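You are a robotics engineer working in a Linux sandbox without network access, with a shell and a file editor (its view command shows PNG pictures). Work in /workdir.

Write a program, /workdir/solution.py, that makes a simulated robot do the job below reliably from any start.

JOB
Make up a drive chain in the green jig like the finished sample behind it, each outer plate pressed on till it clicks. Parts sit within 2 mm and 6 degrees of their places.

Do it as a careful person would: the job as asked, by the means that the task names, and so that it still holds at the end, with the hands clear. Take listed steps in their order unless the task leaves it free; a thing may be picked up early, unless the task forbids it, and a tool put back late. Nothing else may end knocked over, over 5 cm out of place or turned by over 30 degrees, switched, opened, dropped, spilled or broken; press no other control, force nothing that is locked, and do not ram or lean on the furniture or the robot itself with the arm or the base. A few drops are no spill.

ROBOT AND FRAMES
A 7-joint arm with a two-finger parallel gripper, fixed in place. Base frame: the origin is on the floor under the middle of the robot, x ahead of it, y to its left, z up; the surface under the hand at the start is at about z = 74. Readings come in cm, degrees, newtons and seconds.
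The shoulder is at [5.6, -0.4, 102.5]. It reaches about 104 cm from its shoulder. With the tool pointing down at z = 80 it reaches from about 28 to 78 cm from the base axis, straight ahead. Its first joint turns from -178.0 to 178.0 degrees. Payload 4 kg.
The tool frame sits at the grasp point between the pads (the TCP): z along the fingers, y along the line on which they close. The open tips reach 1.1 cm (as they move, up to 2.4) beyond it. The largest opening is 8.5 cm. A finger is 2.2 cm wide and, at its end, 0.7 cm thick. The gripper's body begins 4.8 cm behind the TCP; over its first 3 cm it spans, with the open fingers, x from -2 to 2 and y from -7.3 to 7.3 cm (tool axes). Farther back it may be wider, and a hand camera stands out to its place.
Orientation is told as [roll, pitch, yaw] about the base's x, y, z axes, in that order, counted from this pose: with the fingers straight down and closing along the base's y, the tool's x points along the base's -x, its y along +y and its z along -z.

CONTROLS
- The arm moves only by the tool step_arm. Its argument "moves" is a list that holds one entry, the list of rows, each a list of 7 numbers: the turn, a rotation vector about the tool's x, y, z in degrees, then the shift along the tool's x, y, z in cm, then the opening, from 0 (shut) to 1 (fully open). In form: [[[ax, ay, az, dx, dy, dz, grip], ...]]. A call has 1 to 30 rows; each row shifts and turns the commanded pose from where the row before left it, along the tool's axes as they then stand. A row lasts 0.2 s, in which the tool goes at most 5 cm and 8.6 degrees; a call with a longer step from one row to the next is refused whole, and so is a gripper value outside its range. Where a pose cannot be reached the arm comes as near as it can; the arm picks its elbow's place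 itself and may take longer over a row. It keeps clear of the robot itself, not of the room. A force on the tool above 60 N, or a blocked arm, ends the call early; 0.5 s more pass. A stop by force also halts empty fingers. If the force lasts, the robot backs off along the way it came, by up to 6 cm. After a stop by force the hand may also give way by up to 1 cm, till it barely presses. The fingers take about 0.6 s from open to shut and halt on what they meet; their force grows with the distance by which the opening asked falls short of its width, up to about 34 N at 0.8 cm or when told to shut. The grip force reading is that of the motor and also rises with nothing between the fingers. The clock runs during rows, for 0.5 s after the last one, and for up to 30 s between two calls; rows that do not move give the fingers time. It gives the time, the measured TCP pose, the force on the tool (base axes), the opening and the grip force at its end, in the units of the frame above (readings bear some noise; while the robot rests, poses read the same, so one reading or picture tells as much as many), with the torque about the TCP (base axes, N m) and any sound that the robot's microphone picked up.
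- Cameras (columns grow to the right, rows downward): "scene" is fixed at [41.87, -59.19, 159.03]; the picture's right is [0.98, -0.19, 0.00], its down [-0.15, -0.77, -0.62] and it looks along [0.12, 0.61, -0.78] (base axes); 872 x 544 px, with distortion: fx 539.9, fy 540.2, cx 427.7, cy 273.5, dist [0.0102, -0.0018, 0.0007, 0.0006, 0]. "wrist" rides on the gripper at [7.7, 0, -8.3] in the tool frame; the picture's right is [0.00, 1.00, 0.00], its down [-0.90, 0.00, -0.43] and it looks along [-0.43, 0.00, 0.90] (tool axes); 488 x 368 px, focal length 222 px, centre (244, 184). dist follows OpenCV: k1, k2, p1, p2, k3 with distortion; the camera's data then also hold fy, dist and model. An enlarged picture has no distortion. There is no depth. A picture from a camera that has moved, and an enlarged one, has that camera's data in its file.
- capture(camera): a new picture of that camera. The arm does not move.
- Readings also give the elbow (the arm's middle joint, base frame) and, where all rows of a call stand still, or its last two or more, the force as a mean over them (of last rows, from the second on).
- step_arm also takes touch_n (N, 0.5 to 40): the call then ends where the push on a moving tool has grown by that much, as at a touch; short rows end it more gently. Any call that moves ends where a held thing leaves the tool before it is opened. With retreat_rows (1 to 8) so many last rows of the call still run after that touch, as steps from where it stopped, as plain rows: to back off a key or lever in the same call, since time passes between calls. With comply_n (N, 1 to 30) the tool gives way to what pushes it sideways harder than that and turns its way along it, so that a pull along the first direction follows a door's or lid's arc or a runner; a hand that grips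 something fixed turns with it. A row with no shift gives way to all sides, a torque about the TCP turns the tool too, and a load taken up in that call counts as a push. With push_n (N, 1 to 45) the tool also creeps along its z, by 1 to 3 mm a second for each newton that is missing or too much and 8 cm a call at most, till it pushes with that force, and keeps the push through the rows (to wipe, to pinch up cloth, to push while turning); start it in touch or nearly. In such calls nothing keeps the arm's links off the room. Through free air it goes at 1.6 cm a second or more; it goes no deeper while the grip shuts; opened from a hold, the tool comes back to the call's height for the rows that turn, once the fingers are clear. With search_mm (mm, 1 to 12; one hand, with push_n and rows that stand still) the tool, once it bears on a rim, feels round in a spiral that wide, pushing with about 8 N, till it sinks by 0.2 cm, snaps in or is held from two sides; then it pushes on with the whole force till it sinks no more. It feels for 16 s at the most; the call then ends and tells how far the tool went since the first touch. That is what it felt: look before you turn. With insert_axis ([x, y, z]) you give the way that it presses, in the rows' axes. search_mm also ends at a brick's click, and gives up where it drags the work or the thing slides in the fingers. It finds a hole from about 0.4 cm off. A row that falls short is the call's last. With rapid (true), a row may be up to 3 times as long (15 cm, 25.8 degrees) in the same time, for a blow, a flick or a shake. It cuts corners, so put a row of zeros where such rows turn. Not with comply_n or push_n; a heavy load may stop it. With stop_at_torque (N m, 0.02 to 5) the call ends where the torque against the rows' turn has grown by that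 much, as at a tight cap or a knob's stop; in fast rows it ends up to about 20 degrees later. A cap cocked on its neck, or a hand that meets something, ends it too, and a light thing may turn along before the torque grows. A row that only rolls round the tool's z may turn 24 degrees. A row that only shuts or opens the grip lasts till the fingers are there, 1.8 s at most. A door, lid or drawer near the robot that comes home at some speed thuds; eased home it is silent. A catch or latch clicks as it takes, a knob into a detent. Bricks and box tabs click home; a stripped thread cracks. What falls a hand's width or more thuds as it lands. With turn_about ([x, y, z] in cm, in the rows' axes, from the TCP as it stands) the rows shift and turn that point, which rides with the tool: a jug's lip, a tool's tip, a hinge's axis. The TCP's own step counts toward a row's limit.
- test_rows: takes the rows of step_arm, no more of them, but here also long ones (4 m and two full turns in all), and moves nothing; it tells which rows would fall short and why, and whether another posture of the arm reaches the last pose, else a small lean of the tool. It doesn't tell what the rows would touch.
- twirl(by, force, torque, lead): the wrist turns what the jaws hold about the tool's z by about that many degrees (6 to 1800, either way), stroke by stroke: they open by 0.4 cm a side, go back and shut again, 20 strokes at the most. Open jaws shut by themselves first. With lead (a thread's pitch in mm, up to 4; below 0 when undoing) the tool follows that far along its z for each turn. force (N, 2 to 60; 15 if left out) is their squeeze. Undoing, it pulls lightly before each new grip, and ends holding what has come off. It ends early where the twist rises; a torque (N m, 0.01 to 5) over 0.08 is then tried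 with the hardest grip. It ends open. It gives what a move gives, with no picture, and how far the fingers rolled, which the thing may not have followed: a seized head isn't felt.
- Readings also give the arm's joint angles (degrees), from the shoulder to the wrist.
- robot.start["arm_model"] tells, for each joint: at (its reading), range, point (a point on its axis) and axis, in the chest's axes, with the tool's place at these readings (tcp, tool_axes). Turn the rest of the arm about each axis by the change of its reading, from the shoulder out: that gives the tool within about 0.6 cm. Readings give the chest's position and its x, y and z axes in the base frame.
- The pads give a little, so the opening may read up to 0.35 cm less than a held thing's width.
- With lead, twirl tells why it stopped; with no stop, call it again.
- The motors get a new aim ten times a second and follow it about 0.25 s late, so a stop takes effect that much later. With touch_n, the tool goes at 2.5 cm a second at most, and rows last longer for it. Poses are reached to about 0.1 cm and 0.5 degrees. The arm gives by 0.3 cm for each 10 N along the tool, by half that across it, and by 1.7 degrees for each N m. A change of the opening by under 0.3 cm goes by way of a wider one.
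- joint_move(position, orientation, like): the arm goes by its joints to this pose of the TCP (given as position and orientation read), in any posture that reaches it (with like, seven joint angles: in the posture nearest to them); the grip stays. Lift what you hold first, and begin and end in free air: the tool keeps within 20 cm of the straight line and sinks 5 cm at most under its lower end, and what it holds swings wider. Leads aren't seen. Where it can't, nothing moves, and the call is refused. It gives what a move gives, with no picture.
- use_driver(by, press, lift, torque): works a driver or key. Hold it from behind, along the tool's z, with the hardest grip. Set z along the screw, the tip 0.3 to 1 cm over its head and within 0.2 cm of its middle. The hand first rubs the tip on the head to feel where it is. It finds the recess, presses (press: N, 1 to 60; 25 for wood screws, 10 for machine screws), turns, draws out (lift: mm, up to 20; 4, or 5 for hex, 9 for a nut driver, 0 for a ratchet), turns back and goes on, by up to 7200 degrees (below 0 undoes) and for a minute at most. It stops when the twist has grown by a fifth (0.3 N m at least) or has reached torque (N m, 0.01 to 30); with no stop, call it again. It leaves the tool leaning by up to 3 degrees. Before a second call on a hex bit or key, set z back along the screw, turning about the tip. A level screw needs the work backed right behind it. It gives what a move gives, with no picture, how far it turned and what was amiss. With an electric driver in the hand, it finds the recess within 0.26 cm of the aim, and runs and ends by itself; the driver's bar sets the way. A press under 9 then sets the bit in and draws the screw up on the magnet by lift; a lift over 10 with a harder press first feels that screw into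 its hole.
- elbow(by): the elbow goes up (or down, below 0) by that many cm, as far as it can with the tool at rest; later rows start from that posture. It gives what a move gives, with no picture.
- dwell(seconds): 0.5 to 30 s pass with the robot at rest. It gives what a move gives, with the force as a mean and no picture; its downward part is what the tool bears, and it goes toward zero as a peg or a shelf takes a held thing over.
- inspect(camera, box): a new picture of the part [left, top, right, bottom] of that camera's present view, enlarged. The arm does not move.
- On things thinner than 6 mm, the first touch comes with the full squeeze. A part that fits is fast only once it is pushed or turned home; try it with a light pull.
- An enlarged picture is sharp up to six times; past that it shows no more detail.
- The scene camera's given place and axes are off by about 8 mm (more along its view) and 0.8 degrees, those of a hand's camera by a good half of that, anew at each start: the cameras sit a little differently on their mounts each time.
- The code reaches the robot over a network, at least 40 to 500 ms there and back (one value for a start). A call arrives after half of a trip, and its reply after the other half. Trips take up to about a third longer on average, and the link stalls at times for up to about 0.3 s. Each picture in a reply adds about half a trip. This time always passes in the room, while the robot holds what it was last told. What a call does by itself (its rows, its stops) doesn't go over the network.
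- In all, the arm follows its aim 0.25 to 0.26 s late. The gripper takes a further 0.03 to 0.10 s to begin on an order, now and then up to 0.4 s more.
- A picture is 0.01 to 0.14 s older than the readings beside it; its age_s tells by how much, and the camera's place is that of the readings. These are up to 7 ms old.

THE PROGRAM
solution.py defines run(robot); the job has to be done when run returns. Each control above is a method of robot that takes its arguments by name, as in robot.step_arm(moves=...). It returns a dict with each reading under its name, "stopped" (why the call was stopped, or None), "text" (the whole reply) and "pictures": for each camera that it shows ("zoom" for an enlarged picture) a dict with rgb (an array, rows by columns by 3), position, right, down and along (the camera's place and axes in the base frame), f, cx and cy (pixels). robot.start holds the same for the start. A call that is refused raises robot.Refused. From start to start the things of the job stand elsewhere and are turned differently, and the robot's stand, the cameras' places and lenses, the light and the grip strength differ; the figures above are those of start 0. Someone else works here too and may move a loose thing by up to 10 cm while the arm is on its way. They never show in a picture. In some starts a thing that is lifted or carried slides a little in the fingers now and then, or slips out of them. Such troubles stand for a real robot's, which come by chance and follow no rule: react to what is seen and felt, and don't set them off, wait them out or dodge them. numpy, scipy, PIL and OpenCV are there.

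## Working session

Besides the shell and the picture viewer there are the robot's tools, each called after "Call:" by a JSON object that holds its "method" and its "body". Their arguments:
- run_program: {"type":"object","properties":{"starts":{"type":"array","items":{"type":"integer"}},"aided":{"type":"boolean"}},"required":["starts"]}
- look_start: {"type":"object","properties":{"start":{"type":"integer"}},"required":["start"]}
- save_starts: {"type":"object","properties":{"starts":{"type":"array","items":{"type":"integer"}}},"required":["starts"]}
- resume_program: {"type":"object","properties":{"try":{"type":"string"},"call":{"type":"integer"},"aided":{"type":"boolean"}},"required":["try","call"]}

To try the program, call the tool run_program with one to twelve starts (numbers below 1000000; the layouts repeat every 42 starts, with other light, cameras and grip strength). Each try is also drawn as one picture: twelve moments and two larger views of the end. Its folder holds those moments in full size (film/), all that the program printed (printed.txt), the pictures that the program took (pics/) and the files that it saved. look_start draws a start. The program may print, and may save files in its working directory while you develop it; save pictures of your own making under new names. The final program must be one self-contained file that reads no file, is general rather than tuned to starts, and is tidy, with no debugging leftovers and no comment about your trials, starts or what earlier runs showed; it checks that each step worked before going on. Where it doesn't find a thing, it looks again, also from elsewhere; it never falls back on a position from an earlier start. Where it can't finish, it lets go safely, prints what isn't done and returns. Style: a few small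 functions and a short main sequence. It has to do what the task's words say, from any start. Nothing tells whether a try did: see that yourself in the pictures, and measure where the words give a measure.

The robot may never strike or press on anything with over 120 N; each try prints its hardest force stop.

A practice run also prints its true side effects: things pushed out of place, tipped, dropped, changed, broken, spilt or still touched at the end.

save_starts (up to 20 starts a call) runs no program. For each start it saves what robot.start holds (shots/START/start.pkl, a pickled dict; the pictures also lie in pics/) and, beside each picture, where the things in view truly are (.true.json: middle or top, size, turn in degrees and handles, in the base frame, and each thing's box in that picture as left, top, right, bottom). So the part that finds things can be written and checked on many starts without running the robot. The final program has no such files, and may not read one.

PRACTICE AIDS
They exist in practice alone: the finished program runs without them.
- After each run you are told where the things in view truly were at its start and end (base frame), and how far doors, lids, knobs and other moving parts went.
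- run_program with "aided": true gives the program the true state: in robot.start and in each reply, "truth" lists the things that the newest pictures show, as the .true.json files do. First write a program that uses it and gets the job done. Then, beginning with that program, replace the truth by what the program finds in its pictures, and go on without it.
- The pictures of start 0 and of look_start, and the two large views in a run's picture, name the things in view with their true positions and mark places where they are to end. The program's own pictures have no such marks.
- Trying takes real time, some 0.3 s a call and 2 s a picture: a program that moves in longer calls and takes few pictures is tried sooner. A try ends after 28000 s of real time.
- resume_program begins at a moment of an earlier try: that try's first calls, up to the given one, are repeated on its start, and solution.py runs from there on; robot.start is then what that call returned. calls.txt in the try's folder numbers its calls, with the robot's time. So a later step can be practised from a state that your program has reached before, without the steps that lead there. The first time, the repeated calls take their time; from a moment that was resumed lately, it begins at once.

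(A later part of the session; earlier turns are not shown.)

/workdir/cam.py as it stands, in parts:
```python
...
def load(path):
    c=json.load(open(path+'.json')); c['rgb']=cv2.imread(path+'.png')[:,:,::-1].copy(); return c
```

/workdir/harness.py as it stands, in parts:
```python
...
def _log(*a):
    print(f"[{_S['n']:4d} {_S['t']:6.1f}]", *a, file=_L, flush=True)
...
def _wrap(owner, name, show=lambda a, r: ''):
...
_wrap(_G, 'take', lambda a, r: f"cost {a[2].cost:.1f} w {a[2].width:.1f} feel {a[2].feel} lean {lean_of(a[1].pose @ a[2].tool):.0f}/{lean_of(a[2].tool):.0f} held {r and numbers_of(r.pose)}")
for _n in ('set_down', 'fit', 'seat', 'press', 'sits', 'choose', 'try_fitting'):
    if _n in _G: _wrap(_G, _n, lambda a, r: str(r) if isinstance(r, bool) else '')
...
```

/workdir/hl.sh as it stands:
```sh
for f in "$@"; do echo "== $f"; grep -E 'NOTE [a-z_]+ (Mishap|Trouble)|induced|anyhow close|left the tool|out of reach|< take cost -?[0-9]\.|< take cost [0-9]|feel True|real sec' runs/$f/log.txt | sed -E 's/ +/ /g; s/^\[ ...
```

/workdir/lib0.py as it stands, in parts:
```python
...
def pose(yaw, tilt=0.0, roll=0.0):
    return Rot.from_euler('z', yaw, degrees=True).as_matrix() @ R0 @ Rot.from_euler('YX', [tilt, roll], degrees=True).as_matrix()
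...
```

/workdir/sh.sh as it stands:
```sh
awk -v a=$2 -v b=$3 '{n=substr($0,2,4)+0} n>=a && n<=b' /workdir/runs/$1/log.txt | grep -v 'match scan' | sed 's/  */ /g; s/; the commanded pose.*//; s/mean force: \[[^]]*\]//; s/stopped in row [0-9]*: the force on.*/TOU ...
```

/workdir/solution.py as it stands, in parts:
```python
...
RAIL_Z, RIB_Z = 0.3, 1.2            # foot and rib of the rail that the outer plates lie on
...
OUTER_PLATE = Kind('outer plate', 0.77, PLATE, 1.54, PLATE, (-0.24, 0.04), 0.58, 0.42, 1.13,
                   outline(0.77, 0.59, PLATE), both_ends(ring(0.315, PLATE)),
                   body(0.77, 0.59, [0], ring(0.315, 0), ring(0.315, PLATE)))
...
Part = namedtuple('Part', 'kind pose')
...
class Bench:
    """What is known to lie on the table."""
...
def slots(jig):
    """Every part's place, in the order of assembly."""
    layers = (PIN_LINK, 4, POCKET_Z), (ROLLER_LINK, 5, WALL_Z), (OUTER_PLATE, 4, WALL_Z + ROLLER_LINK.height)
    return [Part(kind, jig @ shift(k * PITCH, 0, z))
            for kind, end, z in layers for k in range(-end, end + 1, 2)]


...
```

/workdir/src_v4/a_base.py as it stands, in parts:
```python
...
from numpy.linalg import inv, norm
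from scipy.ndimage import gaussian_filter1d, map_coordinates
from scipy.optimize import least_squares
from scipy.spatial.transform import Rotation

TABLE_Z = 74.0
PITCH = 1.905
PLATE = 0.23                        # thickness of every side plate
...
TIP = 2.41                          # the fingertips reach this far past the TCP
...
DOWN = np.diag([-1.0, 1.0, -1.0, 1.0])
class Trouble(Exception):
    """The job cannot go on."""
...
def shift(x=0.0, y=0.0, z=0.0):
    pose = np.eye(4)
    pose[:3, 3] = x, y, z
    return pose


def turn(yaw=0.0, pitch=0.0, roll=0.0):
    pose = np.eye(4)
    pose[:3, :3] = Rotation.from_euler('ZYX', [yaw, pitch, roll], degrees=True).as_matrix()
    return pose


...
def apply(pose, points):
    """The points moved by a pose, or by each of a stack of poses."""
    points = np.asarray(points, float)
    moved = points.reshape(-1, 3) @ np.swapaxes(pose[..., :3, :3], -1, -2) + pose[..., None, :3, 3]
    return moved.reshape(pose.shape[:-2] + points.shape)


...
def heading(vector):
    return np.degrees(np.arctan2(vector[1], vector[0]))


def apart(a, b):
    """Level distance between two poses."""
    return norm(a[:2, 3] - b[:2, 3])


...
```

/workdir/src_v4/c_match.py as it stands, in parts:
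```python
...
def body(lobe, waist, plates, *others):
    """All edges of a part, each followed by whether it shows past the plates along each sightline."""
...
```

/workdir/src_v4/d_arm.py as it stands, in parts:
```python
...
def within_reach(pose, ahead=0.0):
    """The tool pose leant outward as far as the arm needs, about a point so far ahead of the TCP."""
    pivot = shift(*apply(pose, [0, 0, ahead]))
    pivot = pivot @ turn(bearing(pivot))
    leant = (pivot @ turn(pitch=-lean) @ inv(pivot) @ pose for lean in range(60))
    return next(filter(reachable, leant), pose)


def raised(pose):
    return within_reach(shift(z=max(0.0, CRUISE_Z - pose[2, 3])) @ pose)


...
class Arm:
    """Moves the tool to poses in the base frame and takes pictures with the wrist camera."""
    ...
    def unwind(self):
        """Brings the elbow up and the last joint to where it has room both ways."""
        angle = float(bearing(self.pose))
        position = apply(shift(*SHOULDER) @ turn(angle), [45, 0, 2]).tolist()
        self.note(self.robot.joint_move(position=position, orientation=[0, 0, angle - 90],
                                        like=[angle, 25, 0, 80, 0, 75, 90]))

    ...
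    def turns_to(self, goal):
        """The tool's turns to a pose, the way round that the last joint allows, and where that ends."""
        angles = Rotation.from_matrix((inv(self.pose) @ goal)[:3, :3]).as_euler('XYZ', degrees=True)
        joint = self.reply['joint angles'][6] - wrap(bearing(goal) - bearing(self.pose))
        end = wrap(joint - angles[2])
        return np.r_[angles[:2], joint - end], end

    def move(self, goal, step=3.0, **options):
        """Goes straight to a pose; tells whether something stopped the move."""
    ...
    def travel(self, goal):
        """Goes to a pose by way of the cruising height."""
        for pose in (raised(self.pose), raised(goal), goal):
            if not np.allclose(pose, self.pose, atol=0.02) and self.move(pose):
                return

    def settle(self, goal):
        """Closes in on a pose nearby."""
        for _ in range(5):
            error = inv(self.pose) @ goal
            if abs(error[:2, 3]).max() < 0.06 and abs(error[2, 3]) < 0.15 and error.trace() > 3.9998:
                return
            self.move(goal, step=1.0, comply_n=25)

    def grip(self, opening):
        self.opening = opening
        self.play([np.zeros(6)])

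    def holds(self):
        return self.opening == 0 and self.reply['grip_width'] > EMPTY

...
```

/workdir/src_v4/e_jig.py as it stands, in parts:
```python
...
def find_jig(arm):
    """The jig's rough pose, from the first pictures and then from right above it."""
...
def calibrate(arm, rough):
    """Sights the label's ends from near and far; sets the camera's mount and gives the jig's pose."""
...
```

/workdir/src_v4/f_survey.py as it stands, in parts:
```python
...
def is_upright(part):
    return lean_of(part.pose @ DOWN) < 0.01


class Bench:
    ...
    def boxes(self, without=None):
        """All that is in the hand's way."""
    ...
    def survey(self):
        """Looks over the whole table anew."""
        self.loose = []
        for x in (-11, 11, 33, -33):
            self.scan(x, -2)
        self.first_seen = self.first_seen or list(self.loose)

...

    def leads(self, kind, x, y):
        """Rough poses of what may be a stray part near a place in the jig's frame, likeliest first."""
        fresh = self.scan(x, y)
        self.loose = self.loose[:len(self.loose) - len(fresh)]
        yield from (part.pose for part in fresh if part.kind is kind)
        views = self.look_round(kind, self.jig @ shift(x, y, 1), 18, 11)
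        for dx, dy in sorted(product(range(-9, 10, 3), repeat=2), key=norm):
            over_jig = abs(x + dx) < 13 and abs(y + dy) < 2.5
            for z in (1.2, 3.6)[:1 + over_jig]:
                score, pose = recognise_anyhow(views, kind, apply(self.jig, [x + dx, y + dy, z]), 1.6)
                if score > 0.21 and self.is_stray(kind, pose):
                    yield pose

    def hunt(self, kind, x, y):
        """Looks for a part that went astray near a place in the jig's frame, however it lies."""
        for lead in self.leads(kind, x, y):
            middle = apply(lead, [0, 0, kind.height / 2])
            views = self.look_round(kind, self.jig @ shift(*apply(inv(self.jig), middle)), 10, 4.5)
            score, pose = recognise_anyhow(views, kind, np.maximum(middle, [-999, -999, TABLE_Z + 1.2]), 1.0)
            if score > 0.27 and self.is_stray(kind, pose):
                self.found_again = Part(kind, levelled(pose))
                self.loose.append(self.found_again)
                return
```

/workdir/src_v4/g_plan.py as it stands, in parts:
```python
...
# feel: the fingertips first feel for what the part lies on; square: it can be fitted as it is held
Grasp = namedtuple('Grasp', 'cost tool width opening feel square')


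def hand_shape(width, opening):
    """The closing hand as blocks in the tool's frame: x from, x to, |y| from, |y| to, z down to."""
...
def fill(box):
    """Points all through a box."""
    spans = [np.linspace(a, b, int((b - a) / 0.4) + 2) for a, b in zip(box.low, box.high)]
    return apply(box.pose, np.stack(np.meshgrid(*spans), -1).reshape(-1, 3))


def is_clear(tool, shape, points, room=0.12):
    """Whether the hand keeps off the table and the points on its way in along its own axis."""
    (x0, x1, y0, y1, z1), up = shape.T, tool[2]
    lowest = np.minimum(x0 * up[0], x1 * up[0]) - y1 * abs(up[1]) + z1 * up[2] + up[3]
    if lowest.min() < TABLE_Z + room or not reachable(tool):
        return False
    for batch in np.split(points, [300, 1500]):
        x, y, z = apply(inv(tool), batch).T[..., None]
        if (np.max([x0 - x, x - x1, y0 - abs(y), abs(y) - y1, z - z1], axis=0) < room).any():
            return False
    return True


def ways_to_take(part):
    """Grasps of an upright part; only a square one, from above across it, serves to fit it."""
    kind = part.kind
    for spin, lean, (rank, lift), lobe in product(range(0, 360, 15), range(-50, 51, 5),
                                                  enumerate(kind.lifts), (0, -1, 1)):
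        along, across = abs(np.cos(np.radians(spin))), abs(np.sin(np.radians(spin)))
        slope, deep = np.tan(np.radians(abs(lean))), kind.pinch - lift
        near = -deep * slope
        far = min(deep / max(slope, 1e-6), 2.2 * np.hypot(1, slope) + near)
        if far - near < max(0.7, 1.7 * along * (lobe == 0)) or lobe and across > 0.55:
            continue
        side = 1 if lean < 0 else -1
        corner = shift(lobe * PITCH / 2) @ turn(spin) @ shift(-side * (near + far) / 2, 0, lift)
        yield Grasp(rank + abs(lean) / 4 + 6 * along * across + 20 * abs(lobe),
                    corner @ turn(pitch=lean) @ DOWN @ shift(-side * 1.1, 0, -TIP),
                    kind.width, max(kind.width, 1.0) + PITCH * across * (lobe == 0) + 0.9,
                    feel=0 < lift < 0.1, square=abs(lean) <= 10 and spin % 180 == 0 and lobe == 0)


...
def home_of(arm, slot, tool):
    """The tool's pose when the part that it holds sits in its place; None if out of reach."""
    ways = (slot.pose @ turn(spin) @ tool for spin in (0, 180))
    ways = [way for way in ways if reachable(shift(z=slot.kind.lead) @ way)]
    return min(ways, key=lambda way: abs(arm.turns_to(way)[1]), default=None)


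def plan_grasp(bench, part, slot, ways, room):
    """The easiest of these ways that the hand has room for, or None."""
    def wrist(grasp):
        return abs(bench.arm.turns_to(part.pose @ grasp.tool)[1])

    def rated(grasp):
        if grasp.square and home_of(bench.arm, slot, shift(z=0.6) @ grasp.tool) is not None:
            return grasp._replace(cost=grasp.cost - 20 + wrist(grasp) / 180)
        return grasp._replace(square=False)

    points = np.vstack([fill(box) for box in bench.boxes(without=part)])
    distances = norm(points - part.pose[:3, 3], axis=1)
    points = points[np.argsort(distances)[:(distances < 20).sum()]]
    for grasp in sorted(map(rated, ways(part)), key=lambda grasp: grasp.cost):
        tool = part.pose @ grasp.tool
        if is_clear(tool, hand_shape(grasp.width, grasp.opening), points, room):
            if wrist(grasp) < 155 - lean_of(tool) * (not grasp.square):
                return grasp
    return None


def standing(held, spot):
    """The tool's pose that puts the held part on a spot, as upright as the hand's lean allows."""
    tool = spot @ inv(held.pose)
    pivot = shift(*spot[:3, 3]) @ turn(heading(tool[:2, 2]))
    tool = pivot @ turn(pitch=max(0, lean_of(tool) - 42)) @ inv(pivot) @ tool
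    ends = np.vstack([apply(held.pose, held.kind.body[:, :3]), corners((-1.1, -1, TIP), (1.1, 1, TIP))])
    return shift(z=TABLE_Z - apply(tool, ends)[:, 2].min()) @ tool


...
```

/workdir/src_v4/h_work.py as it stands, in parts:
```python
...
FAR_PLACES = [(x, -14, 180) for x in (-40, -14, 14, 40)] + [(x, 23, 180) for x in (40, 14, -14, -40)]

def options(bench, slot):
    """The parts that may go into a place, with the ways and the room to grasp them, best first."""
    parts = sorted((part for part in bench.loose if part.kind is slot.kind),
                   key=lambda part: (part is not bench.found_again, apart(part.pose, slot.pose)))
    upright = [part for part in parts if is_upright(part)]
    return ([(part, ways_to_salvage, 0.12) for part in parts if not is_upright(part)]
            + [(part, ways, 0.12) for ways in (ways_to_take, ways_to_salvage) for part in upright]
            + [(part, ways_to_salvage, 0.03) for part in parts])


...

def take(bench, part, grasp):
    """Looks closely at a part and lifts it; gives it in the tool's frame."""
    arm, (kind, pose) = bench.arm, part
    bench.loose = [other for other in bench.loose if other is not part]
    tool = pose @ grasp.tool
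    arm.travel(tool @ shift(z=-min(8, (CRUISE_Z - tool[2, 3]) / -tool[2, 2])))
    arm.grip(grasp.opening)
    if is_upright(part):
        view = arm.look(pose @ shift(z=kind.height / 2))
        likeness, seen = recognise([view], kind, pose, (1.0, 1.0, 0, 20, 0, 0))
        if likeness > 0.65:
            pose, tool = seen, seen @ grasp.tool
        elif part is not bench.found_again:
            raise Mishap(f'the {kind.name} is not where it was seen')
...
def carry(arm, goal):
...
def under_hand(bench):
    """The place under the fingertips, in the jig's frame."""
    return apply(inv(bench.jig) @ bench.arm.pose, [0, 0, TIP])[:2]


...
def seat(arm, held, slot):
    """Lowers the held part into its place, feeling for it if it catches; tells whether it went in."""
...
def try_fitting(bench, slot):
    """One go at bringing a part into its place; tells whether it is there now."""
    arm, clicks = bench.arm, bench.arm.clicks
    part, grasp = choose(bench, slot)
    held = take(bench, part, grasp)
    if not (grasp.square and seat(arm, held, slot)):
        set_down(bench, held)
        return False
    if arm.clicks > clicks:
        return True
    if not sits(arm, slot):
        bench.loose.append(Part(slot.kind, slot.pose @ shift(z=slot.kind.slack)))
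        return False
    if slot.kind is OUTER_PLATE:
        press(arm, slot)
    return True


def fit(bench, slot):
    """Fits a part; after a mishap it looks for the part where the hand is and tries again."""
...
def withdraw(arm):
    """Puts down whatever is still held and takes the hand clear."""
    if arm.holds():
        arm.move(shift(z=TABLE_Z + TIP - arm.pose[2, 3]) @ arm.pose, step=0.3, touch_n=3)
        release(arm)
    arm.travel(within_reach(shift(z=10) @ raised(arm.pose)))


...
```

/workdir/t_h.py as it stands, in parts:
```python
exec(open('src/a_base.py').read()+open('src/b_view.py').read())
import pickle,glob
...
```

```bash
cd /workdir; python3 - <<'E'
def sub(f,a,b):
    s=open(f).read(); assert s.count(a)==1,(f,a); open(f,'w').write(s.replace(a,b))
sub('src/a_base.py',"from scipy.ndimage import gaussian_filter1d, map_coordinates\n","")
sub('src/a_base.py',"from scipy.spatial.transform import Rotation\n","from scipy.spatial import KDTree\nfrom scipy.spatial.transform import Rotation\n")
f='src/f_survey.py'
sub(f,"def leads(self, kind, x, y):","def leads(self, kind, x, y, least):")
sub(f,"if score > 0.21 and","if score > least and")
sub(f,"def hunt(self, kind, x, y):","def hunt(self, kind, x, y, least=0.27):")
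sub(f,"for lead in self.leads(kind, x, y):","for lead in self.leads(kind, x, y, least - 0.06):")
sub(f,"if score > 0.27 and","if score > least and")
f='src/g_plan.py'
sub(f,"""Grasp = namedtuple('Grasp', 'cost tool width opening feel square')
""","""Grasp = namedtuple('Grasp', 'cost tool width opening feel square')
Drag = namedtuple('Drag', 'tool way')       # the tool's pose on the part and its shift, in the base frame
""")
sub(f,"""def is_clear(""","""def obstacles(bench, part, radius):
    \"\"\"Points all through the things round a part, nearest first.\"\"\"
    points = np.vstack([fill(box) for box in bench.boxes(without=part)])
    distances = norm(points - part.pose[:3, 3], axis=1)
    return points[np.argsort(distances)[:(distances < radius).sum()]]


def is_clear(""")
sub(f,"""    points = np.vstack([fill(box) for box in bench.boxes(without=part)])
    distances = norm(points - part.pose[:3, 3], axis=1)
    points = points[np.argsort(distances)[:(distances < 20).sum()]]
    for grasp""","""    points = obstacles(bench, part, 20)
    for grasp""")
sub(f,"""        side = 1 if lean < 0 else -1
""","""        side, thin = 1 if lean < 0 else -1, deep < PLATE
""")
sub(f,"feel=0 < lift < 0.1, square=abs(lean) <= 10 and spin % 180 == 0 and lobe == 0)","feel=thin, square=abs(lean) <= 10 * (not thin) and spin % 180 == 0 and lobe == 0)")
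sub(f,"""def standing(held, spot):""",'''def plan_drag(bench, part):
    """A way to draw a cramped part toward the open with the shut fingertips, or None."""
    points, heights = obstacles(bench, part, 30), apply(part.pose, part.kind.body[:, :3])[:, 2]
    spine = apply(part.pose, [[x * PITCH / 2, 0, part.kind.height / 2] for x in (0, -1, 1)])[:, :2]
    things, walls = KDTree(points[:, :2]), KDTree(points[points[:, 2] > heights.min() + 0.15, :2])
    points = points[points[:, 2] > heights.max() - 0.1]

    def worth(way):
        return min(things.query(spine[0] + way)[0], 4) - norm(way) / 50

    lengths = range(1, 21 if heights.min() < TABLE_Z + 0.5 else 4)
    ways = [turn(angle)[:2, 0] * length for angle in range(0, 360, 4) for length in lengths]
    gap, enough = min(*walls.query(spine)[0], 1) - 0.15, worth(np.zeros(2)) + 0.4
    for way in sorted((way for way in ways if worth(way) > enough), key=worth, reverse=True):
        path = np.linspace(0, way, int(2 * norm(way)) + 2)
        if walls.query(spine + path[:, None])[0].min() < gap:
            continue
        for aside, spin in product((0, -0.6, 0.6), range(0, 360, 90)):
            tool = shift(*spine[0], heights.max() + TIP) @ turn(heading(way) + spin) @ shift(aside) @ DOWN
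            if abs(bench.arm.turns_to(tool)[1]) < 140 and all(
                    is_clear(shift(*step) @ tool, hand_shape(0, 0), points) for step in path):
                return Drag(tool, way)
    return None


def standing(held, spot):''')
f='src/h_work.py'
s=open(f).read(); a=s.index('def options('); b=s.index('def take(')
s=s[:a]+'''def plans(bench, slot):
    """The parts that may go into a place, each with a grasp, a drag or None, best first."""
    parts = sorted((part for part in bench.loose if part.kind is slot.kind),
                   key=lambda part: (part is not bench.found_again, apart(part.pose, slot.pose)))
    upright = [part for part in parts if is_upright(part)]
    for part, ways in ([(part, ways_to_salvage) for part in parts if not is_upright(part)]
                       + [(part, ways) for ways in (ways_to_take, ways_to_salvage) for part in upright]):
        grasp = plan_grasp(bench, part, slot, ways, 0.12)
        doubtful = grasp and grasp.feel and not grasp.square
        yield part, doubtful and plan_drag(bench, part) or grasp
    for part in parts:
        yield part, plan_drag(bench, part) or plan_grasp(bench, part, slot, ways_to_salvage, 0.03)


def choose(bench, slot):
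    """The part nearest to a place that the hand can get at, and how; looks round if need be."""
    searches = [lambda: None, bench.survey] + [partial(bench.scan, *place) for place in FAR_PLACES]
    searches += [partial(bench.hunt, slot.kind, *place, least=0.2) for place in bench.mishaps[:-4:-1]]
    for search in searches:
        search()
        for part, plan in plans(bench, slot):
            if plan:
                bench.loose = [other for other in bench.loose if other is not part]
                return part, plan
    raise Trouble(f'no {slot.kind.name} was found that the hand can get at')


def drag(bench, part, plan):
    """Draws a part along with the shut fingertips pressed on it, and looks where it has got to."""
    arm, hover = bench.arm, shift(z=1.5) @ plan.tool
    arm.travel(raised(hover))
    arm.grip(0)
    arm.move(hover)
    arm.settle(hover)
    arm.move(shift(z=-1) @ plan.tool, step=0.2, touch_n=2)
    arm.move(shift(*plan.way) @ arm.pose, step=0.4, push_n=7)
    arm.move(shift(z=3) @ arm.pose, step=1.0)
    bench.hunt(part.kind, *under_hand(bench))


'''+s[b:]
open(f,'w').write(s)
sub(f,"""    bench.loose = [other for other in bench.loose if other is not part]
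    tool = pose @ grasp.tool
""","""    tool = pose @ grasp.tool
""")
sub(f,"""    part, grasp = choose(bench, slot)
    held = take(bench, part, grasp)
    if not (grasp.square and seat(arm, held, slot)):
""","""    part, plan = choose(bench, slot)
    if isinstance(plan, Drag):
        drag(bench, part, plan)
        return False
    held = take(bench, part, plan)
    if not (plan.square and seat(arm, held, slot)):
""")
sub('harness.py',"for _n in ('set_down',","_wrap(_G, 'drag', lambda a, r: f'NOTE dragged by {a[2].way}')\nfor _n in ('set_down',")
E
grep -c 'gaussian_filter1d\|map_coordinates' src/*.py; sh build.sh; cat t20.py | head -30
```

```text
src/a_base.py:0
src/b_view.py:0
src/c_match.py:0
src/d_arm.py:0
src/e_jig.py:0
src/f_survey.py:0
src/g_plan.py:0
src/h_work.py:0
1014 solution.py
from t21 import *
for i in list(C)[int(sys.argv[1])::2]:
    t=C[i]['true']
    if t['tilt'] in (0,180) and i%3: continue
    b,part=case(i); k=part.kind; slot=[q for q in slots(b.jig) if q.kind is k][2]; t0=time.time()
    for p,w,room in options(b,slot):
        if p is part:
            g=plan_grasp(b,p,slot,w,room)
            if g: break
    t1=time.time()-t0
    if g is None: print(i,k.name[0],t['tilt'],'NONE',f'{t1:.0f}s'); continue
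    T=part.pose@g.tool; b.arm.pose=T; b.arm.opening=0; held=Part(k,inv(g.tool)); f=free_spot(b,held)
    print(i,k.name[0],t['tilt'],f'{w.__name__[8]}{room} c{g.cost:.0f} w{g.width:.1f} sq{g.square:d}{g.feel:d} lean {lean_of(T):.0f}/{lean_of(g.tool):.0f} down {lean_of(f):.0f}/{lean_of(f@held.pose@DOWN):.0f} {t1:.0f}s',flush=True)
```

```bash
cd /workdir; cat > t25.py <<'E'
from solution import *
import time
np.set_printoptions(precision=1,suppress=True)
class A(Arm):
    def __init__(s): s.pose=shift(60,5,95)@turn(0)@DOWN; s.reply={'joint angles':[0,0,0,0,0,0,0]}; s.opening=8.5
jig=shift(64,7,74)@turn(-90)
def bench(y,yaw):
    b=Bench(A(),jig); rail=jig@shift(0,y)@turn(yaw)
    b.first_seen=[Part(OUTER_PLATE,rail@shift(6.6*k,0,RIB_Z)) for k in range(-2,3)]; b.fitted=slots(jig)[:15]; return b
for y,yaw,(px,py,pz,pyaw,roll) in [(-7.5,9,(1,-4.8,0,24,0)),(-7,0,(1,-4.4,0,0,0)),(-9.5,0,(13,-12.3,0,10,0)),(-9,0,(11,-10.3,0.3,0,0)),(-7,0,(6.7,-4.2,0.6,0,45)),(-7,0,(3,-2.4,0.82,5,0)),(-6,0,(6.5,-3.7,0.77,0,74)),(-7,0,(40,-30,0,0,0)),(-7,0,(4,4.4,0,10,0))]:
    b=bench(y,yaw); p=Part(OUTER_PLATE,jig@shift(px,py,pz)@turn(pyaw,0,roll)); b.loose=[p]; t=time.time()
    plan=next((q for _,q in plans(b,slots(jig)[15]) if q),None); t1=time.time(); d=plan_drag(b,p)
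    print((y,px,py,pz,roll),type(plan).__name__, (round(plan.cost,1),plan.feel,plan.square) if isinstance(plan,Grasp) else '', 'drag',d and (inv(jig)[:2,:2]@d.way), f'{t1-t:.1f}s {time.time()-t1:.1f}s')
E
OMP_NUM_THREADS=1 timeout 500 python3 t25.py
```

```text
(-7.5, 1, -4.8, 0, 0) Grasp (np.float64(6.2), True, False) drag None 0.8s 0.6s
(-7, 1, -4.4, 0, 0) Grasp (np.float64(4.8), True, False) drag None 0.6s 0.3s
(-9.5, 13, -12.3, 0, 0) Drag  drag [-1.  -2.8] 0.4s 0.2s
(-9, 11, -10.3, 0.3, 0) Drag  drag [-1.  -4.9] 0.5s 0.3s
(-7, 6.7, -4.2, 0.6, 45) Grasp (np.float64(1.6), np.False_, False) drag [14.  -0.5] 1.6s 0.3s
(-7, 3, -2.4, 0.82, 0) Drag  drag [ 0.1 -2. ] 8.1s 0.1s
(-6, 6.5, -3.7, 0.77, 74) Grasp (np.float64(11.6), np.False_, False) drag [20.  -0.7] 1.6s 0.6s
(-7, 40, -30, 0, 0) Grasp (np.float64(-18.8), True, True) drag None 0.3s 0.2s
(-7, 4, 4.4, 0, 0) Drag  drag [12.8  2.3] 0.9s 0.6s
```

```bash
cd /workdir; python3 - <<'E'
def sub(f,a,b):
    s=open(f).read(); assert s.count(a)==1,(f,a); open(f,'w').write(s.replace(a,b))
sub('src/g_plan.py',"""        for aside, spin in product((0, -0.6, 0.6), range(0, 360, 90)):
            tool = shift(*spine[0], heights.max() + TIP) @ turn(heading(way) + spin) @ shift(aside) @ DOWN
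""","""        for lean, aside, spin in product((0, 15, -15), (0, -0.45, 0.45), range(0, 360, 90)):
            tip = shift(*spine[0], heights.max()) @ turn(heading(way) + spin) @ shift(aside)
            tool = tip @ turn(pitch=lean) @ DOWN @ shift(1.1 * np.sign(lean), 0, -TIP)
""")
E
sh build.sh; OMP_NUM_THREADS=1 timeout 500 python3 t25.py
cat > exp_plate.py <<'E'


_plans = plans; _Y = dict(fresh=True)
def _on_rail(b, p): return any(k is OUTER_PLATE and apart(q, p.pose) < 0.6 and abs(q[2, 3] - p.pose[2, 3]) < 0.2 for k, q in b.first_seen)
def plans(bench, slot):
    for part, plan in _plans(bench, slot):
        if _on_rail(bench, part) == _Y['fresh']: yield part, plan
def seat(arm, held, slot):
    carry(arm, raised(home_of(arm, slot, inv(held.pose)))); arm.clicks += 1; return True
def _run(robot):
    arm = Arm(robot); arm.unwind()
    bench = Bench(arm, calibrate(arm, find_jig(arm))); bench.survey(); res = []; lost = 0
    r = np.random.default_rng(int(abs(arm.first_pose[0, 3]) * 1000 + abs(arm.first_pose[1, 3]) * 77) + SEED)
    rail = np.mean([apply(inv(bench.jig), q[:3, 3])[1] for k, q in bench.first_seen if k is OUTER_PLATE])
    for n in range(7):
        slot = slots(bench.jig)[11 + n % 5]
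        try:
            if not arm.holds(): _Y['fresh'] = True; fit(bench, slot); bench.fitted.pop()
            _Y['fresh'] = False; bench.mishaps = []
            x, y = r.uniform(-9, 9), r.uniform(rail, -1)
            at = apply(bench.jig, [x, y, 0]); up = arm.pose.copy(); up[:2, 3] = at[:2]
            arm.travel(within_reach(up @ shift(z=TIP) @ turn(*r.uniform(-12, 12, 3)) @ shift(z=-TIP)))
            arm.grip(arm.reply['grip_width'] + 1.5); arm.grip(0); _log('NOTE induced drop', round(x, 1), round(y, 1))
            bench.mishaps.append(under_hand(bench)); bench.hunt(slot.kind, *bench.mishaps[-1])
            fit(bench, slot); bench.fitted.pop(); res.append(len(bench.mishaps))
        except Trouble as e:
            res.append('LOST'); lost += 1
            break
        if _tm.process_time() > 900: break
    print(res); withdraw(arm)
SEED = 1
E
sh build.sh "harness.py exp_plate.py"
```

```text
1015 solution.py
(-7.5, 1, -4.8, 0, 0) Drag  drag [-20.   -0.7] 1.2s 1.0s
(-7, 1, -4.4, 0, 0) Grasp (np.float64(4.8), True, False) drag None 0.7s 0.3s
(-9.5, 13, -12.3, 0, 0) Drag  drag [-1.  -2.8] 0.4s 0.3s
(-9, 11, -10.3, 0.3, 0) Drag  drag [-2.3 -4.4] 0.5s 0.3s
(-7, 6.7, -4.2, 0.6, 45) Grasp (np.float64(1.6), np.False_, False) drag [14.  -0.5] 2.1s 0.3s
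(-7, 3, -2.4, 0.82, 0) Drag  drag [ 0.1 -2. ] 9.8s 0.1s
(-6, 6.5, -3.7, 0.77, 74) Grasp (np.float64(11.6), np.False_, False) drag [20.  -0.7] 2.3s 0.6s
(-7, 40, -30, 0, 0) Grasp (np.float64(-18.8), True, True) drag None 0.3s 0.2s
(-7, 4, 4.4, 0, 0) Drag  drag [12.8  2.3] 1.1s 0.7s
1134 solution.py
```

```bash
cd /workdir; sed -i 's/for angle in range(0, 360, 4) for length/for angle in range(0, 360, 2) for length/; s/min(\*walls.query(spine)\[0\], 1) - 0.15/min(*walls.query(spine)[0], 0.8) - 0.15/' src/g_plan.py; sh build.sh; OMP_NUM_THREADS=1 timeout 500 python3 t25.py | head -3; sh build.sh "harness.py exp_plate.py"
```

```text
1015 solution.py
(-7.5, 1, -4.8, 0, 0) Drag  drag [-20.   0.] 1.7s 1.6s
(-7, 1, -4.4, 0, 0) Drag  drag [19. -0.] 1.5s 1.2s
(-9.5, 13, -12.3, 0, 0) Drag  drag [-1.  -2.8] 0.8s 0.6s
1134 solution.py
```

Call:
{"method": "run_program", "body": {"starts": [1,33,59,8], "aided": true}}

```text
start 1: the program ran to its end; ended at 1239 s after 665 calls; force stops 0; side effects: none; picture: runs/021_start1/film.png
truly, at the start (base frame, cm): pin link middle [60.8, 43.8, 75.1], turned 152.0 degrees; pin link middle [44.3, 15.9, 75.1], turned 170.0 degrees; pin link middle [59.4, 36.9, 75.1], turned -122.0 degrees; pin link middle [69.2, 30.8, 75.1], turned -145.0 degrees; pin link middle [71.5, 14.4, 75.1], turned -147.0 degrees; roller link middle [51.2, 22.4, 74.7], turned 60.0 degrees; roller link middle [63.7, -23.6, 74.7], turned -94.0 degrees; roller link middle [47.1, 8.4, 74.7], turned -158.0 degrees; roller link middle [47.7, -4.2, 74.7], turned -136.0 degrees; roller link middle [66.3, -9.8, 74.7], turned 59.0 degrees; roller link middle [64.9, -18.2, 74.7], turned 144.0 degrees; outer plate middle [58.0, 18.2, 75.3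], turned -91.0 degrees; outer plate middle [57.9, 11.6, 75.3], turned -91.0 degrees; outer plate middle [57.8, 5.0, 75.3], turned -91.0 degrees; outer plate middle [57.7, -1.6, 75.3], turned -91.0 degrees; outer plate middle [57.6, -8.2, 75.3], turned -91.0 degrees
truly, at the end (base frame, cm): pin link middle [60.8, 43.8, 75.1], turned 152.0 degrees; pin link middle [44.3, 15.9, 75.1], turned 170.0 degrees; pin link middle [59.4, 36.9, 75.1], turned -122.0 degrees; pin link middle [69.2, 30.8, 75.1], turned -145.0 degrees; pin link middle [71.5, 14.4, 75.1], turned -147.0 degrees; roller link middle [47.3, 23.8, 74.7], turned 81.0 degrees; roller link middle [47.1, 8.4, 74.7], turned -158.0 degrees; roller link middle [47.7, -4.2, 74.7], turned -136.0 degrees; roller link middle [66.3, -9.8, 74.7], turned 59.0 degrees; roller link middle [64.9, -18.2, 74.7], turned 144.0 degrees; outer plate middle [50.3, 21.2, 75.3], turned -86.0 degrees; outer plate middle [53.6, 13.3, 74.4], turned -27.0 degrees; outer plate middle [51.2, 8.1, 75.3], turned -86.0 degrees; outer plate middle [51.7, 1.5, 75.3], turned -86.0 degrees; outer plate middle [52.2, -5.1, 75.3], turned -86.0 degrees; plate rail middle [51.2, 8.1, 74.6], turned -86.0 degrees
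Trying again: the fingers met something on their way to the outer plate
Trying again: the fingers met something on their way to the outer plate
Trying again: the fingers met something on their way to the outer plate
Trying again: the fingers met something on their way to the outer plate
Trying again: the fingers met something on their way to the outer plate
Trying again: the fingers met something on their way to the outer plate
Trying again: the fingers met something on their way to the outer plate
Trying again: the fingers met something on their way to the outer plate
Trying again: the fingers met something on their way to the outer plate
Trying again: the fingers met something on their way to the outer plate
Trying again: the fingers met something on their way to the outer plate
[1, 'LOST']

start 33: the program ran to its end; ended at 1331 s after 712 calls; force stops 0; side effects: none; picture: runs/021_start33/film.png
truly, at the start (base frame, cm): pin link middle [36.7, 43.9, 75.1], turned 169.0 degrees; pin link middle [46.6, 28.7, 75.1], turned 107.0 degrees; pin link middle [56.8, 54.7, 75.1], turned 128.0 degrees; pin link middle [43.7, 58.5, 75.1], turned -123.0 degrees; pin link middle [40.6, 34.8, 75.1], turned -39.0 degrees; roller link middle [50.3, 5.8, 74.7], turned -83.0 degrees; roller link middle [85.1, 16.4, 74.7], turned 12.0 degrees; roller link middle [73.2, 24.3, 74.7], turned -68.0 degrees; roller link middle [49.9, -4.1, 74.7], turned 74.0 degrees; roller link middle [43.4, 19.3, 74.7], turned 146.0 degrees; roller link middle [67.7, 9.6, 74.7], turned 114.0 degrees; outer plate middle [58.5, 39.8, 75.3], turned -99.0 degrees; outer plate middle [57.5, 33.2, 75.3], turned -99.0 degrees; outer plate middle [56.5, 26.7, 75.3], turned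 -99.0 degrees; outer plate middle [55.5, 20.2, 75.3], turned -99.0 degrees; outer plate middle [54.4, 13.7, 75.3], turned -99.0 degrees
truly, at the end (base frame, cm): pin link middle [36.7, 43.9, 75.1], turned 169.0 degrees; pin link middle [46.6, 28.7, 75.1], turned 107.0 degrees; pin link middle [56.8, 54.7, 75.1], turned 128.0 degrees; pin link middle [43.7, 58.5, 75.1], turned -123.0 degrees; pin link middle [40.6, 34.8, 75.1], turned -39.0 degrees; roller link middle [50.3, 5.8, 74.7], turned -83.0 degrees; roller link middle [85.1, 16.4, 74.7], turned 12.0 degrees; roller link middle [73.2, 24.3, 74.7], turned -68.0 degrees; roller link middle [49.9, -4.1, 74.7], turned 74.0 degrees; roller link middle [43.4, 19.3, 74.7], turned 146.0 degrees; roller link middle [67.7, 9.6, 74.7], turned 114.0 degrees; outer plate middle [59.6, 25.7, 75.0], turned -92.0 degrees; outer plate middle [60.2, 6.3, 74.4], turned -38.0 degrees; outer plate middle [56.4, 32.4, 74.1], turned -133.0 degrees; outer plate middle [61.7, 29.7, 74.9], turned 105.0 degrees; outer plate middle [57.8, -0.2, 75.3], turned -92.0 degrees
Trying again: the outer plate is not where it was seen
Trying again: the fingers met something on their way to the outer plate
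Trying again: the fingers met something on their way to the outer plate
Trying again: the fingers met something on their way to the outer plate
Trying again: the fingers met something on their way to the outer plate
Trying again: the fingers met something on their way to the outer plate
Trying again: the fingers met something on their way to the outer plate
Trying again: the fingers met something on their way to the outer plate
Trying again: the fingers met something on their way to the outer plate
Trying again: the fingers met something on their way to the outer plate
Trying again: the fingers met something on their way to the outer plate
Trying again: the fingers met something on their way to the outer plate
[1, 1, 'LOST']

start 59: the program ran to its end; ended at 1163 s after 561 calls; force stops 0; side effects: none; picture: runs/021_start59/film.png
truly, at the start (base frame, cm): pin link middle [65.3, 39.0, 75.1], turned -78.0 degrees; pin link middle [72.2, 30.7, 75.1], turned 142.0 degrees; pin link middle [53.7, 19.6, 75.1], turned 33.0 degrees; pin link middle [64.8, 47.2, 75.1], turned -36.0 degrees; pin link middle [89.7, 33.7, 75.1], turned -132.0 degrees; roller link middle [51.7, 3.0, 74.7], turned 102.0 degrees; roller link middle [76.1, 15.6, 74.7], turned -141.0 degrees; roller link middle [63.7, -14.6, 74.7], turned -149.0 degrees; roller link middle [65.5, -23.2, 74.7], turned -133.0 degrees; roller link middle [56.7, -18.5, 74.7], turned -18.0 degrees; roller link middle [78.2, -9.7, 74.7], turned 69.0 degrees; outer plate middle [63.0, 22.4, 75.3], turned -89.0 degrees; outer plate middle [63.1, 15.8, 75.3], turned -89.0 degrees; outer plate middle [63.1, 9.2, 75.3], turned -89.0 degrees; outer plate middle [63.2, 2.6, 75.3], turned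 -89.0 degrees; outer plate middle [63.2, -4.0, 75.3], turned -89.0 degrees
truly, at the end (base frame, cm): pin link middle [65.3, 39.0, 75.1], turned -78.0 degrees; pin link middle [72.2, 30.7, 75.1], turned 142.0 degrees; pin link middle [53.7, 19.6, 75.1], turned 33.0 degrees; pin link middle [64.8, 47.2, 75.1], turned -36.0 degrees; pin link middle [89.7, 33.7, 75.1], turned -132.0 degrees; roller link middle [51.7, 3.0, 74.7], turned 102.0 degrees; roller link middle [76.1, 15.6, 74.7], turned -141.0 degrees; roller link middle [63.7, -14.6, 74.7], turned -149.0 degrees; roller link middle [65.5, -23.2, 74.7], turned -133.0 degrees; roller link middle [56.7, -18.5, 74.7], turned -18.0 degrees; outer plate middle [57.0, 14.5, 74.4], turned -147.0 degrees; outer plate middle [59.2, 18.8, 75.3], turned -89.0 degrees; outer plate middle [57.8, 12.3, 74.5], turned -99.0 degrees; outer plate middle [59.4, 5.6, 75.3], turned -89.0 degrees; outer plate middle [59.5, -1.0, 75.3], turned -89.0 degrees; plate rail middle [59.3, 12.2, 74.6], turned -89.0 degrees
Trying again: the fingers met something on their way to the outer plate
Trying again: the fingers met something on their way to the outer plate
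Trying again: the fingers met something on their way to the outer plate
Trying again: the fingers met something on their way to the outer plate
Trying again: the fingers met something on their way to the outer plate
Trying again: the fingers met something on their way to the outer plate
Trying again: the fingers met something on their way to the outer plate
Trying again: the fingers met something on their way to the outer plate
Trying again: the fingers met something on their way to the outer plate
Trying again: the fingers met something on their way to the outer plate
['LOST']

start 8: the program ran to its end; ended at 1451 s after 804 calls; force stops 0; side effects: none; picture: runs/021_start8/film.png
truly, at the start (base frame, cm): pin link middle [79.4, 22.9, 75.1], turned -123.0 degrees; pin link middle [56.5, 23.4, 75.1], turned -64.0 degrees; pin link middle [62.2, 32.1, 75.1], turned 129.0 degrees; pin link middle [56.9, 42.6, 75.1], turned 124.0 degrees; pin link middle [72.2, 35.0, 75.1], turned -117.0 degrees; roller link middle [61.3, -19.0, 74.7], turned 0.0 degrees; roller link middle [76.7, -6.6, 74.7], turned -139.0 degrees; roller link middle [82.5, -16.9, 74.7], turned 138.0 degrees; roller link middle [89.7, -15.8, 74.7], turned -91.0 degrees; roller link middle [74.6, 7.9, 74.7], turned -158.0 degrees; roller link middle [54.4, -25.5, 74.7], turned 9.0 degrees; outer plate middle [59.8, 16.3, 75.3], turned -95.0 degrees; outer plate middle [59.3, 9.7, 75.3], turned -95.0 degrees; outer plate middle [58.7, 3.1, 75.3], turned -95.0 degrees; outer plate middle [58.2, -3.5, 75.3], turned -95.0 degrees; outer plate middle [57.6, -10.0, 75.3], turned -95.0 degrees
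truly, at the end (base frame, cm): pin link middle [79.4, 22.9, 75.1], turned -123.0 degrees; pin link middle [56.5, 23.4, 75.1], turned -64.0 degrees; pin link middle [62.2, 32.1, 75.1], turned 129.0 degrees; pin link middle [72.2, 35.0, 75.1], turned -117.0 degrees; roller link middle [61.3, -19.0, 74.7], turned 0.0 degrees; roller link middle [76.7, -6.6, 74.7], turned -139.0 degrees; roller link middle [82.5, -16.9, 74.7], turned 138.0 degrees; roller link middle [89.7, -15.8, 74.7], turned -91.0 degrees; roller link middle [74.6, 7.9, 74.7], turned -159.0 degrees; roller link middle [54.4, -25.5, 74.7], turned 9.0 degrees; outer plate middle [64.8, 6.7, 74.5], turned -95.0 degrees; outer plate middle [74.9, 10.5, 74.1], turned -7.0 degrees; outer plate middle [69.2, 10.8, 76.6], turned -90.0 degrees; outer plate middle [54.1, -3.5, 75.3], turned -74.0 degrees; outer plate middle [55.9, -9.8, 75.3], turned -74.0 degrees; plate rail middle [52.3, 2.9, 74.6], turned -74.0 degrees
Trying again: a part slipped out of the fingers
[1, 1, 1, 1, 1, 1, 2]
```

```bash
cd /workdir; for s in 1 33 59 8; do echo "== $s"; grep -E 'NOTE [a-z_]+ (Mishap|Trouble)|induced|dragged|anyhow close|< take' runs/021_start$s/log.txt | sed -E 's/ +/ /g; s/^\[ ?([0-9]+) [0-9.]+\]/\1/; s/ held \[.*//; s/outer plate/O/; s/NOTE //; s/anyhow //; s/take Mishap the fingers//; s/ TRUE.*tilt/ true/; s/ z \[.*//; s/ on their way.*//; s/< drag //' | head -22 | cut -c1-90; done
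```

```text
== 1
79 < take cost -19.6 w 1.5 feel False lean 0/0
86 induced drop -2.8 -4.0
118 close O 0.38 tilt 31 jig [-2.83 -4.97 0.91] true 146
126 < take cost 10.7 w 3.4 feel False lean 16/47
151 < take cost -18.6 w 1.5 feel True lean 0/0
159 induced drop 2.0 -2.1
183 close O 0.58 tilt 14 jig [-2.96 -3.6 0.84] true 166
220 close O 0.57 tilt 8 jig [ -6.28 -10.52 0.33] true 171
220 dragged by [-8.09 3.95]
228  met something
259 close O 0.60 tilt 9 jig [ -6.29 -10.52 0.34] true 171
266  met something
297 close O 0.61 tilt 8 jig [ -6.31 -10.52 0.37] true 171
304  met something
337 close O 0.60 tilt 8 jig [ -6.32 -10.52 0.36] true 171
348  met something
378 close O 0.60 tilt 8 jig [ -6.32 -10.5 0.31] true 171
386  met something
417 close O 0.60 tilt 8 jig [ -6.31 -10.5 0.33] true 171
426  met something
456 close O 0.57 tilt 8 jig [ -6.33 -10.48 0.29] true 171
465  met something
== 33
81 < take cost -19.7 w 1.5 feel False lean 0/0
89 induced drop 6.6 -1.2
124 close O 0.55 tilt 12 jig [ 7. -6.48 0.41] true 12
156 close O 0.56 tilt 0 jig [18.48 -7.25 1.29] true 0
156 dragged by [ 1.25 -11.93]
167 < take cost -19.5 w 1.5 feel False lean 0/0
174 induced drop -2.7 -2.1
193 close O 0.61 tilt 1 jig [-1.24 -5.32 1.29] true 0
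222 close O 0.57 tilt 1 jig [14. -5.9 1.27] true 0
222 dragged by [ 0.62 -2.93]
233 < take cost -19.5 w 1.5 feel False lean 0/0
241 induced drop -5.4 -7.3
265 close O 0.60 tilt 3 jig [-5.41 -7.62 0.05] true 0
306 take Mishap the O is not where it was seen
329 close O 0.58 tilt 11 jig [20.66 -4.08 0.37] true 11
337  met something
363 close O 0.57 tilt 12 jig [20.68 -4.09 0.41] true 11
375  met something
400 close O 0.58 tilt 11 jig [20.69 -4.08 0.36] true 11
407  met something
433 close O 0.57 tilt 11 jig [20.68 -4.06 0.41] true 11
444  met something
== 59
79 < take cost -19.6 w 1.5 feel False lean 0/0
86 induced drop 1.8 -1.7
118 close O 0.60 tilt 30 jig [ 0.73 -7.1 0.88] true 30
153 close O 0.56 tilt 1 jig [ 1.42 -9.55 0.52] true 180
153 dragged by [-4.41 2.35]
161  met something
189 close O 0.59 tilt 1 jig [ 1.4 -9.5 0.51] true 180
200  met something
228 close O 0.56 tilt 1 jig [ 1.4 -9.5 0.48] true 180
237  met something
266 close O 0.59 tilt 1 jig [ 1.37 -9.45 0.52] true 180
274  met something
303 close O 0.57 tilt 0 jig [ 1.32 -9.41 0.47] true 180
313  met something
341 close O 0.56 tilt 0 jig [ 1.3 -9.23 0.51] true 180
349  met something
376 close O 0.58 tilt 2 jig [ 1.3 -9.23 0.5 ] true 180
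385  met something
412 close O 0.59 tilt 2 jig [ 1.29 -9.16 0.48] true 180
420  met something
449 close O 0.59 tilt 0 jig [ 1.27 -9.13 0.49] true 180
459  met something
== 8
82 < take cost -19.6 w 1.5 feel False lean 0/0
89 induced drop 5.5 -6.3
124 close O 0.45 tilt 31 jig [ 2.22 -8.64 0.98] true 150
133 < take cost 11.9 w 1.5 feel False lean 0/31
163 < take cost -18.7 w 1.5 feel True lean 0/0
171 induced drop 0.7 -4.9
195 close O 0.66 tilt 0 jig [ 0.35 -5.63 0.1 ] true 0
229 close O 0.62 tilt 9 jig [-10.31 -6.76 0.4 ] true 170
229 dragged by [-0.63 17.99]
240 < take cost 12.0 w 1.5 feel False lean 0/9
267 < take cost -18.9 w 1.5 feel True lean 0/0
274 induced drop 0.5 -7.5
300 close O 0.58 tilt 1 jig [ 0.49 -7.27 0.11] true 180
333 close O 0.63 tilt 1 jig [-13.68 -6.12 0.08] true 180
333 dragged by [ 1.26 17.96]
366 close O 0.61 tilt 1 jig [-15.67 -6.46 0.11] true 180
366 dragged by [-0.62 2.93]
380 < take cost -18.5 w 1.5 feel True lean 0/0
387 induced drop 0.5 -3.5
421 close O 0.54 tilt 31 jig [ 0.29 -3.86 0.65] true 148
458 close O 0.53 tilt 1 jig [ -2.28 -18.33 1.32] true 0
458 dragged by [-11.74 2.49]
```

```bash
cd /workdir; python3 - <<'E'
import pickle,numpy as np
for s in (1,33,59,8):
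    L=pickle.load(open(f'runs/021_start{s}/looks.pkl','rb'))['looks']; last=None; print('==',s)
    for l in L:
        T=l['truth'] or []
        r=[t for t in T if t['name']=='plate rail']
        if r:
            c=(np.round(r[0]['centre'][:2],1).tolist(),r[0]['yaw'])
            if last is None or np.linalg.norm(np.array(c[0])-last[0])>0.3: print(' call',l['pic'],c); last=c
E
```

```text
== 1
== 33
== 59
== 8
```

```bash
cd /workdir; sh sh.sh 021_start1 184 200 130 | grep -v '> \|anyhow\|match' | cut -c1-125 | head -14; sh sh.sh 021_start59 119 130 130 | grep -v '> \|anyhow\|match' | cut -c1-125 | head -12;  sh sh.sh 021_start33 125 136 130 | grep -v '> \|anyhow\|match' | cut -c1-125| head -12; python3 - <<'E'
import pickle,numpy as np
for s in (1,33,59,8):
    L=pickle.load(open(f'/workdir/runs/021_start{s}/looks.pkl','rb'))['looks']; last=None; print('==',s)
    for l in L:
        P=sorted([t['centre'][:2] for t in l['truth'] or [] if t['name']=='outer plate' and abs(t['centre'][2]-75.3)<0.06 and t['tilt']==0],key=lambda p:p[1])
        if len(P)>=2:
            P=np.array(P); k=np.polyfit(P[:,1],P[:,0],1); c=np.array([np.polyval(k,10),np.degrees(np.arctan(k[0]))])
            if last is None or abs(c[0]-last[0])>0.6: print(' call',l['pic'],'rail line x at y=10, angle',c.round(1),len(P)); last=c
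E
```

```text
[ 184 318.9] . 1 [60.31, 9.9, 84.64] F [-0.1, 0.3, 0.3] w 8.53 j7 22/21/3 
[ 185 320.5] . 4 [60.44, 9.94, 84.38] F [-0.3, 0.1, -0.8] w 8.53 j7 25/27/-20 
[ 186 321.4] . 1 [60.45, 9.94, 84.53] F [-0.6, -0.5, -0.5] w 8.53 j7 25/27/-20 
[ 187 323.0] . 1 [60.45, 9.94, 84.52] F [0.0, 0.1, 0.2] w 0.0 j7 25/27/-20 
[ 188 324.1] . 2 [60.47, 9.98, 79.3] F [0.0, -0.2, 0.5] w 0.0 j7 24/25/-19 
[ 189 327.1] . 13 {'touch_n': 2} [60.47, 10.03, 77.42] F [0.2, -0.5, 1.3] w 0.0 j7 24/24/-18 TOUCH
[ 190 332.6] . 23 {'push_n': 7} [52.57, 13.86, 77.01] F [0.7, -1.2, 6.8] w 0.0 j7 31/23/-21 
[ 191 334.3] . 4 [52.36, 13.97, 79.68] F [-0.9, -0.4, -0.1] w 0.0 j7 32/24/-22 
[ 192 335.4] . 2 [52.42, 13.88, 84.56] F [-0.8, 0.6, 0.1] w 0.0 j7 33/26/-24 
[ 193 339.1] . 15 [52.41, 14.08, 98.05] F [-0.7, -0.2, 0.3] w 0.0 j7 16/-1/73 
[ 194 340.1] . 1 [52.44, 13.96, 97.89] F [0.7, -0.1, 0.2] w 0.0 j7 16/-1/73 
[ 195 341.6] . 1 [52.39, 13.99, 97.99] F [0.3, 0.7, 0.7] w 8.53 j7 16/-1/73 

[ 119 263.0] . 4 [61.84, 11.35, 84.44] F [0.3, -0.3, -0.4] w 8.51 j7 27/29/-22 
[ 120 264.1] . 1 [61.92, 11.21, 84.53] F [-1.1, -0.5, 0.4] w 8.51 j7 26/29/-22 
[ 121 265.9] . 1 [61.92, 11.21, 84.51] F [-0.4, 0.7, -0.4] w 0.0 j7 26/29/-22 
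[ 122 267.2] . 2 [61.89, 11.27, 79.73] F [-0.1, -0.3, 0.8] w 0.0 j7 26/27/-21 
[ 123 270.5] . 13 {'touch_n': 2} [61.99, 11.27, 77.83] F [-0.3, 0.5, 0.6] w 0.0 j7 25/26/-21 TOUCH
[ 124 274.1] . 13 {'push_n': 7} [57.84, 13.58, 76.91] F [2.0, -1.2, 6.9] w 0.0 j7 30/26/-22 
[ 125 275.7] . 3 [57.51, 13.54, 79.51] F [-0.4, 0.4, 0.0] w 0.0 j7 30/27/-23 
[ 126 277.1] . 2 [57.52, 13.58, 84.45] F [0.4, 0.2, -0.3] w 0.0 j7 31/28/-25 
[ 127 281.0] . 15 [57.53, 13.65, 98.07] F [-0.5, 0.8, -0.8] w 0.0 j7 15/0/75 
[ 128 282.2] . 1 [57.57, 13.49, 97.93] F [-0.2, 0.1, -0.4] w 0.0 j7 14/0/76 
[ 129 284.0] . 1 [57.56, 13.51, 97.9] F [-0.6, 0.1, -0.2] w 8.48 j7 14/0/76 

[ 125 244.5] . 1 [57.49, 20.06, 84.47] F [1.0, -0.2, 0.4] w 8.5 j7 33/21/-8 
[ 126 245.4] . 1 [58.02, 20.13, 84.55] F [0.8, 1.5, 0.4] w 8.5 j7 31/19/-3 
[ 127 246.2] . 1 [57.91, 20.11, 84.41] F [1.2, -0.1, -0.3] w 8.5 j7 32/19/-4 
[ 128 247.7] . 1 [57.91, 20.12, 84.41] F [0.2, -0.2, -0.1] w 0.0 j7 32/19/-4 
[ 129 248.7] . 2 [57.94, 20.31, 78.69] F [0.2, -0.7, 0.2] w 0.0 j7 31/17/-2 
[ 130 249.6] . 1 {'comply_n': 25} [57.9, 20.1, 78.65] F [0.7, 0.6, 0.7] w 0.0 j7 30/17/-2 
[ 131 252.3] . 12 {'touch_n': 2} [57.99, 20.11, 77.0] F [0.6, -0.2, 1.0] w 0.0 j7 31/17/-2 TOUCH
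[ 132 258.9] . 30 {'push_n': 7} [59.46, 8.3, 77.01] F [-0.3, 2.1, 6.0] w 0.0 j7 18/15/10 
[ 133 260.6] . 4 [59.44, 8.11, 79.56] F [-0.6, -0.6, -0.4] w 0.0 j7 18/16/9 
[ 134 261.6] . 2 [59.48, 8.07, 84.41] F [-0.3, -0.1, -0.4] w 0.0 j7 18/17/8 
[ 135 264.6] . 11 [59.38, 8.19, 98.17] F [0.0, 0.0, -0.3] w 0.0 j7 6/-5/79 
[ 136 265.5] . 1 [59.33, 8.07, 97.91] F [0.1, 0.4, -0.5] w 0.0 j7 6/-5/79 
== 1
 call 7 rail line x at y=10, angle [57.9  0.9] 5
 call 197 rail line x at y=10, angle [51.  -4.3] 4
== 33
 call 7 rail line x at y=10, angle [53.9  8.9] 5
 call 139 rail line x at y=10, angle [57.   5.4] 4
 call 208 rail line x at y=10, angle [57.9  3. ] 2
== 59
 call 7 rail line x at y=10, angle [63.1 -0.4] 5
 call 131 rail line x at y=10, angle [61.  -2.3] 3
 call 536 rail line x at y=10, angle [59.3 -0.9] 3
== 8
 call 7 rail line x at y=10, angle [59.3  4.8] 5
 call 436 rail line x at y=10, angle [ 50.5 -14.9] 4
```

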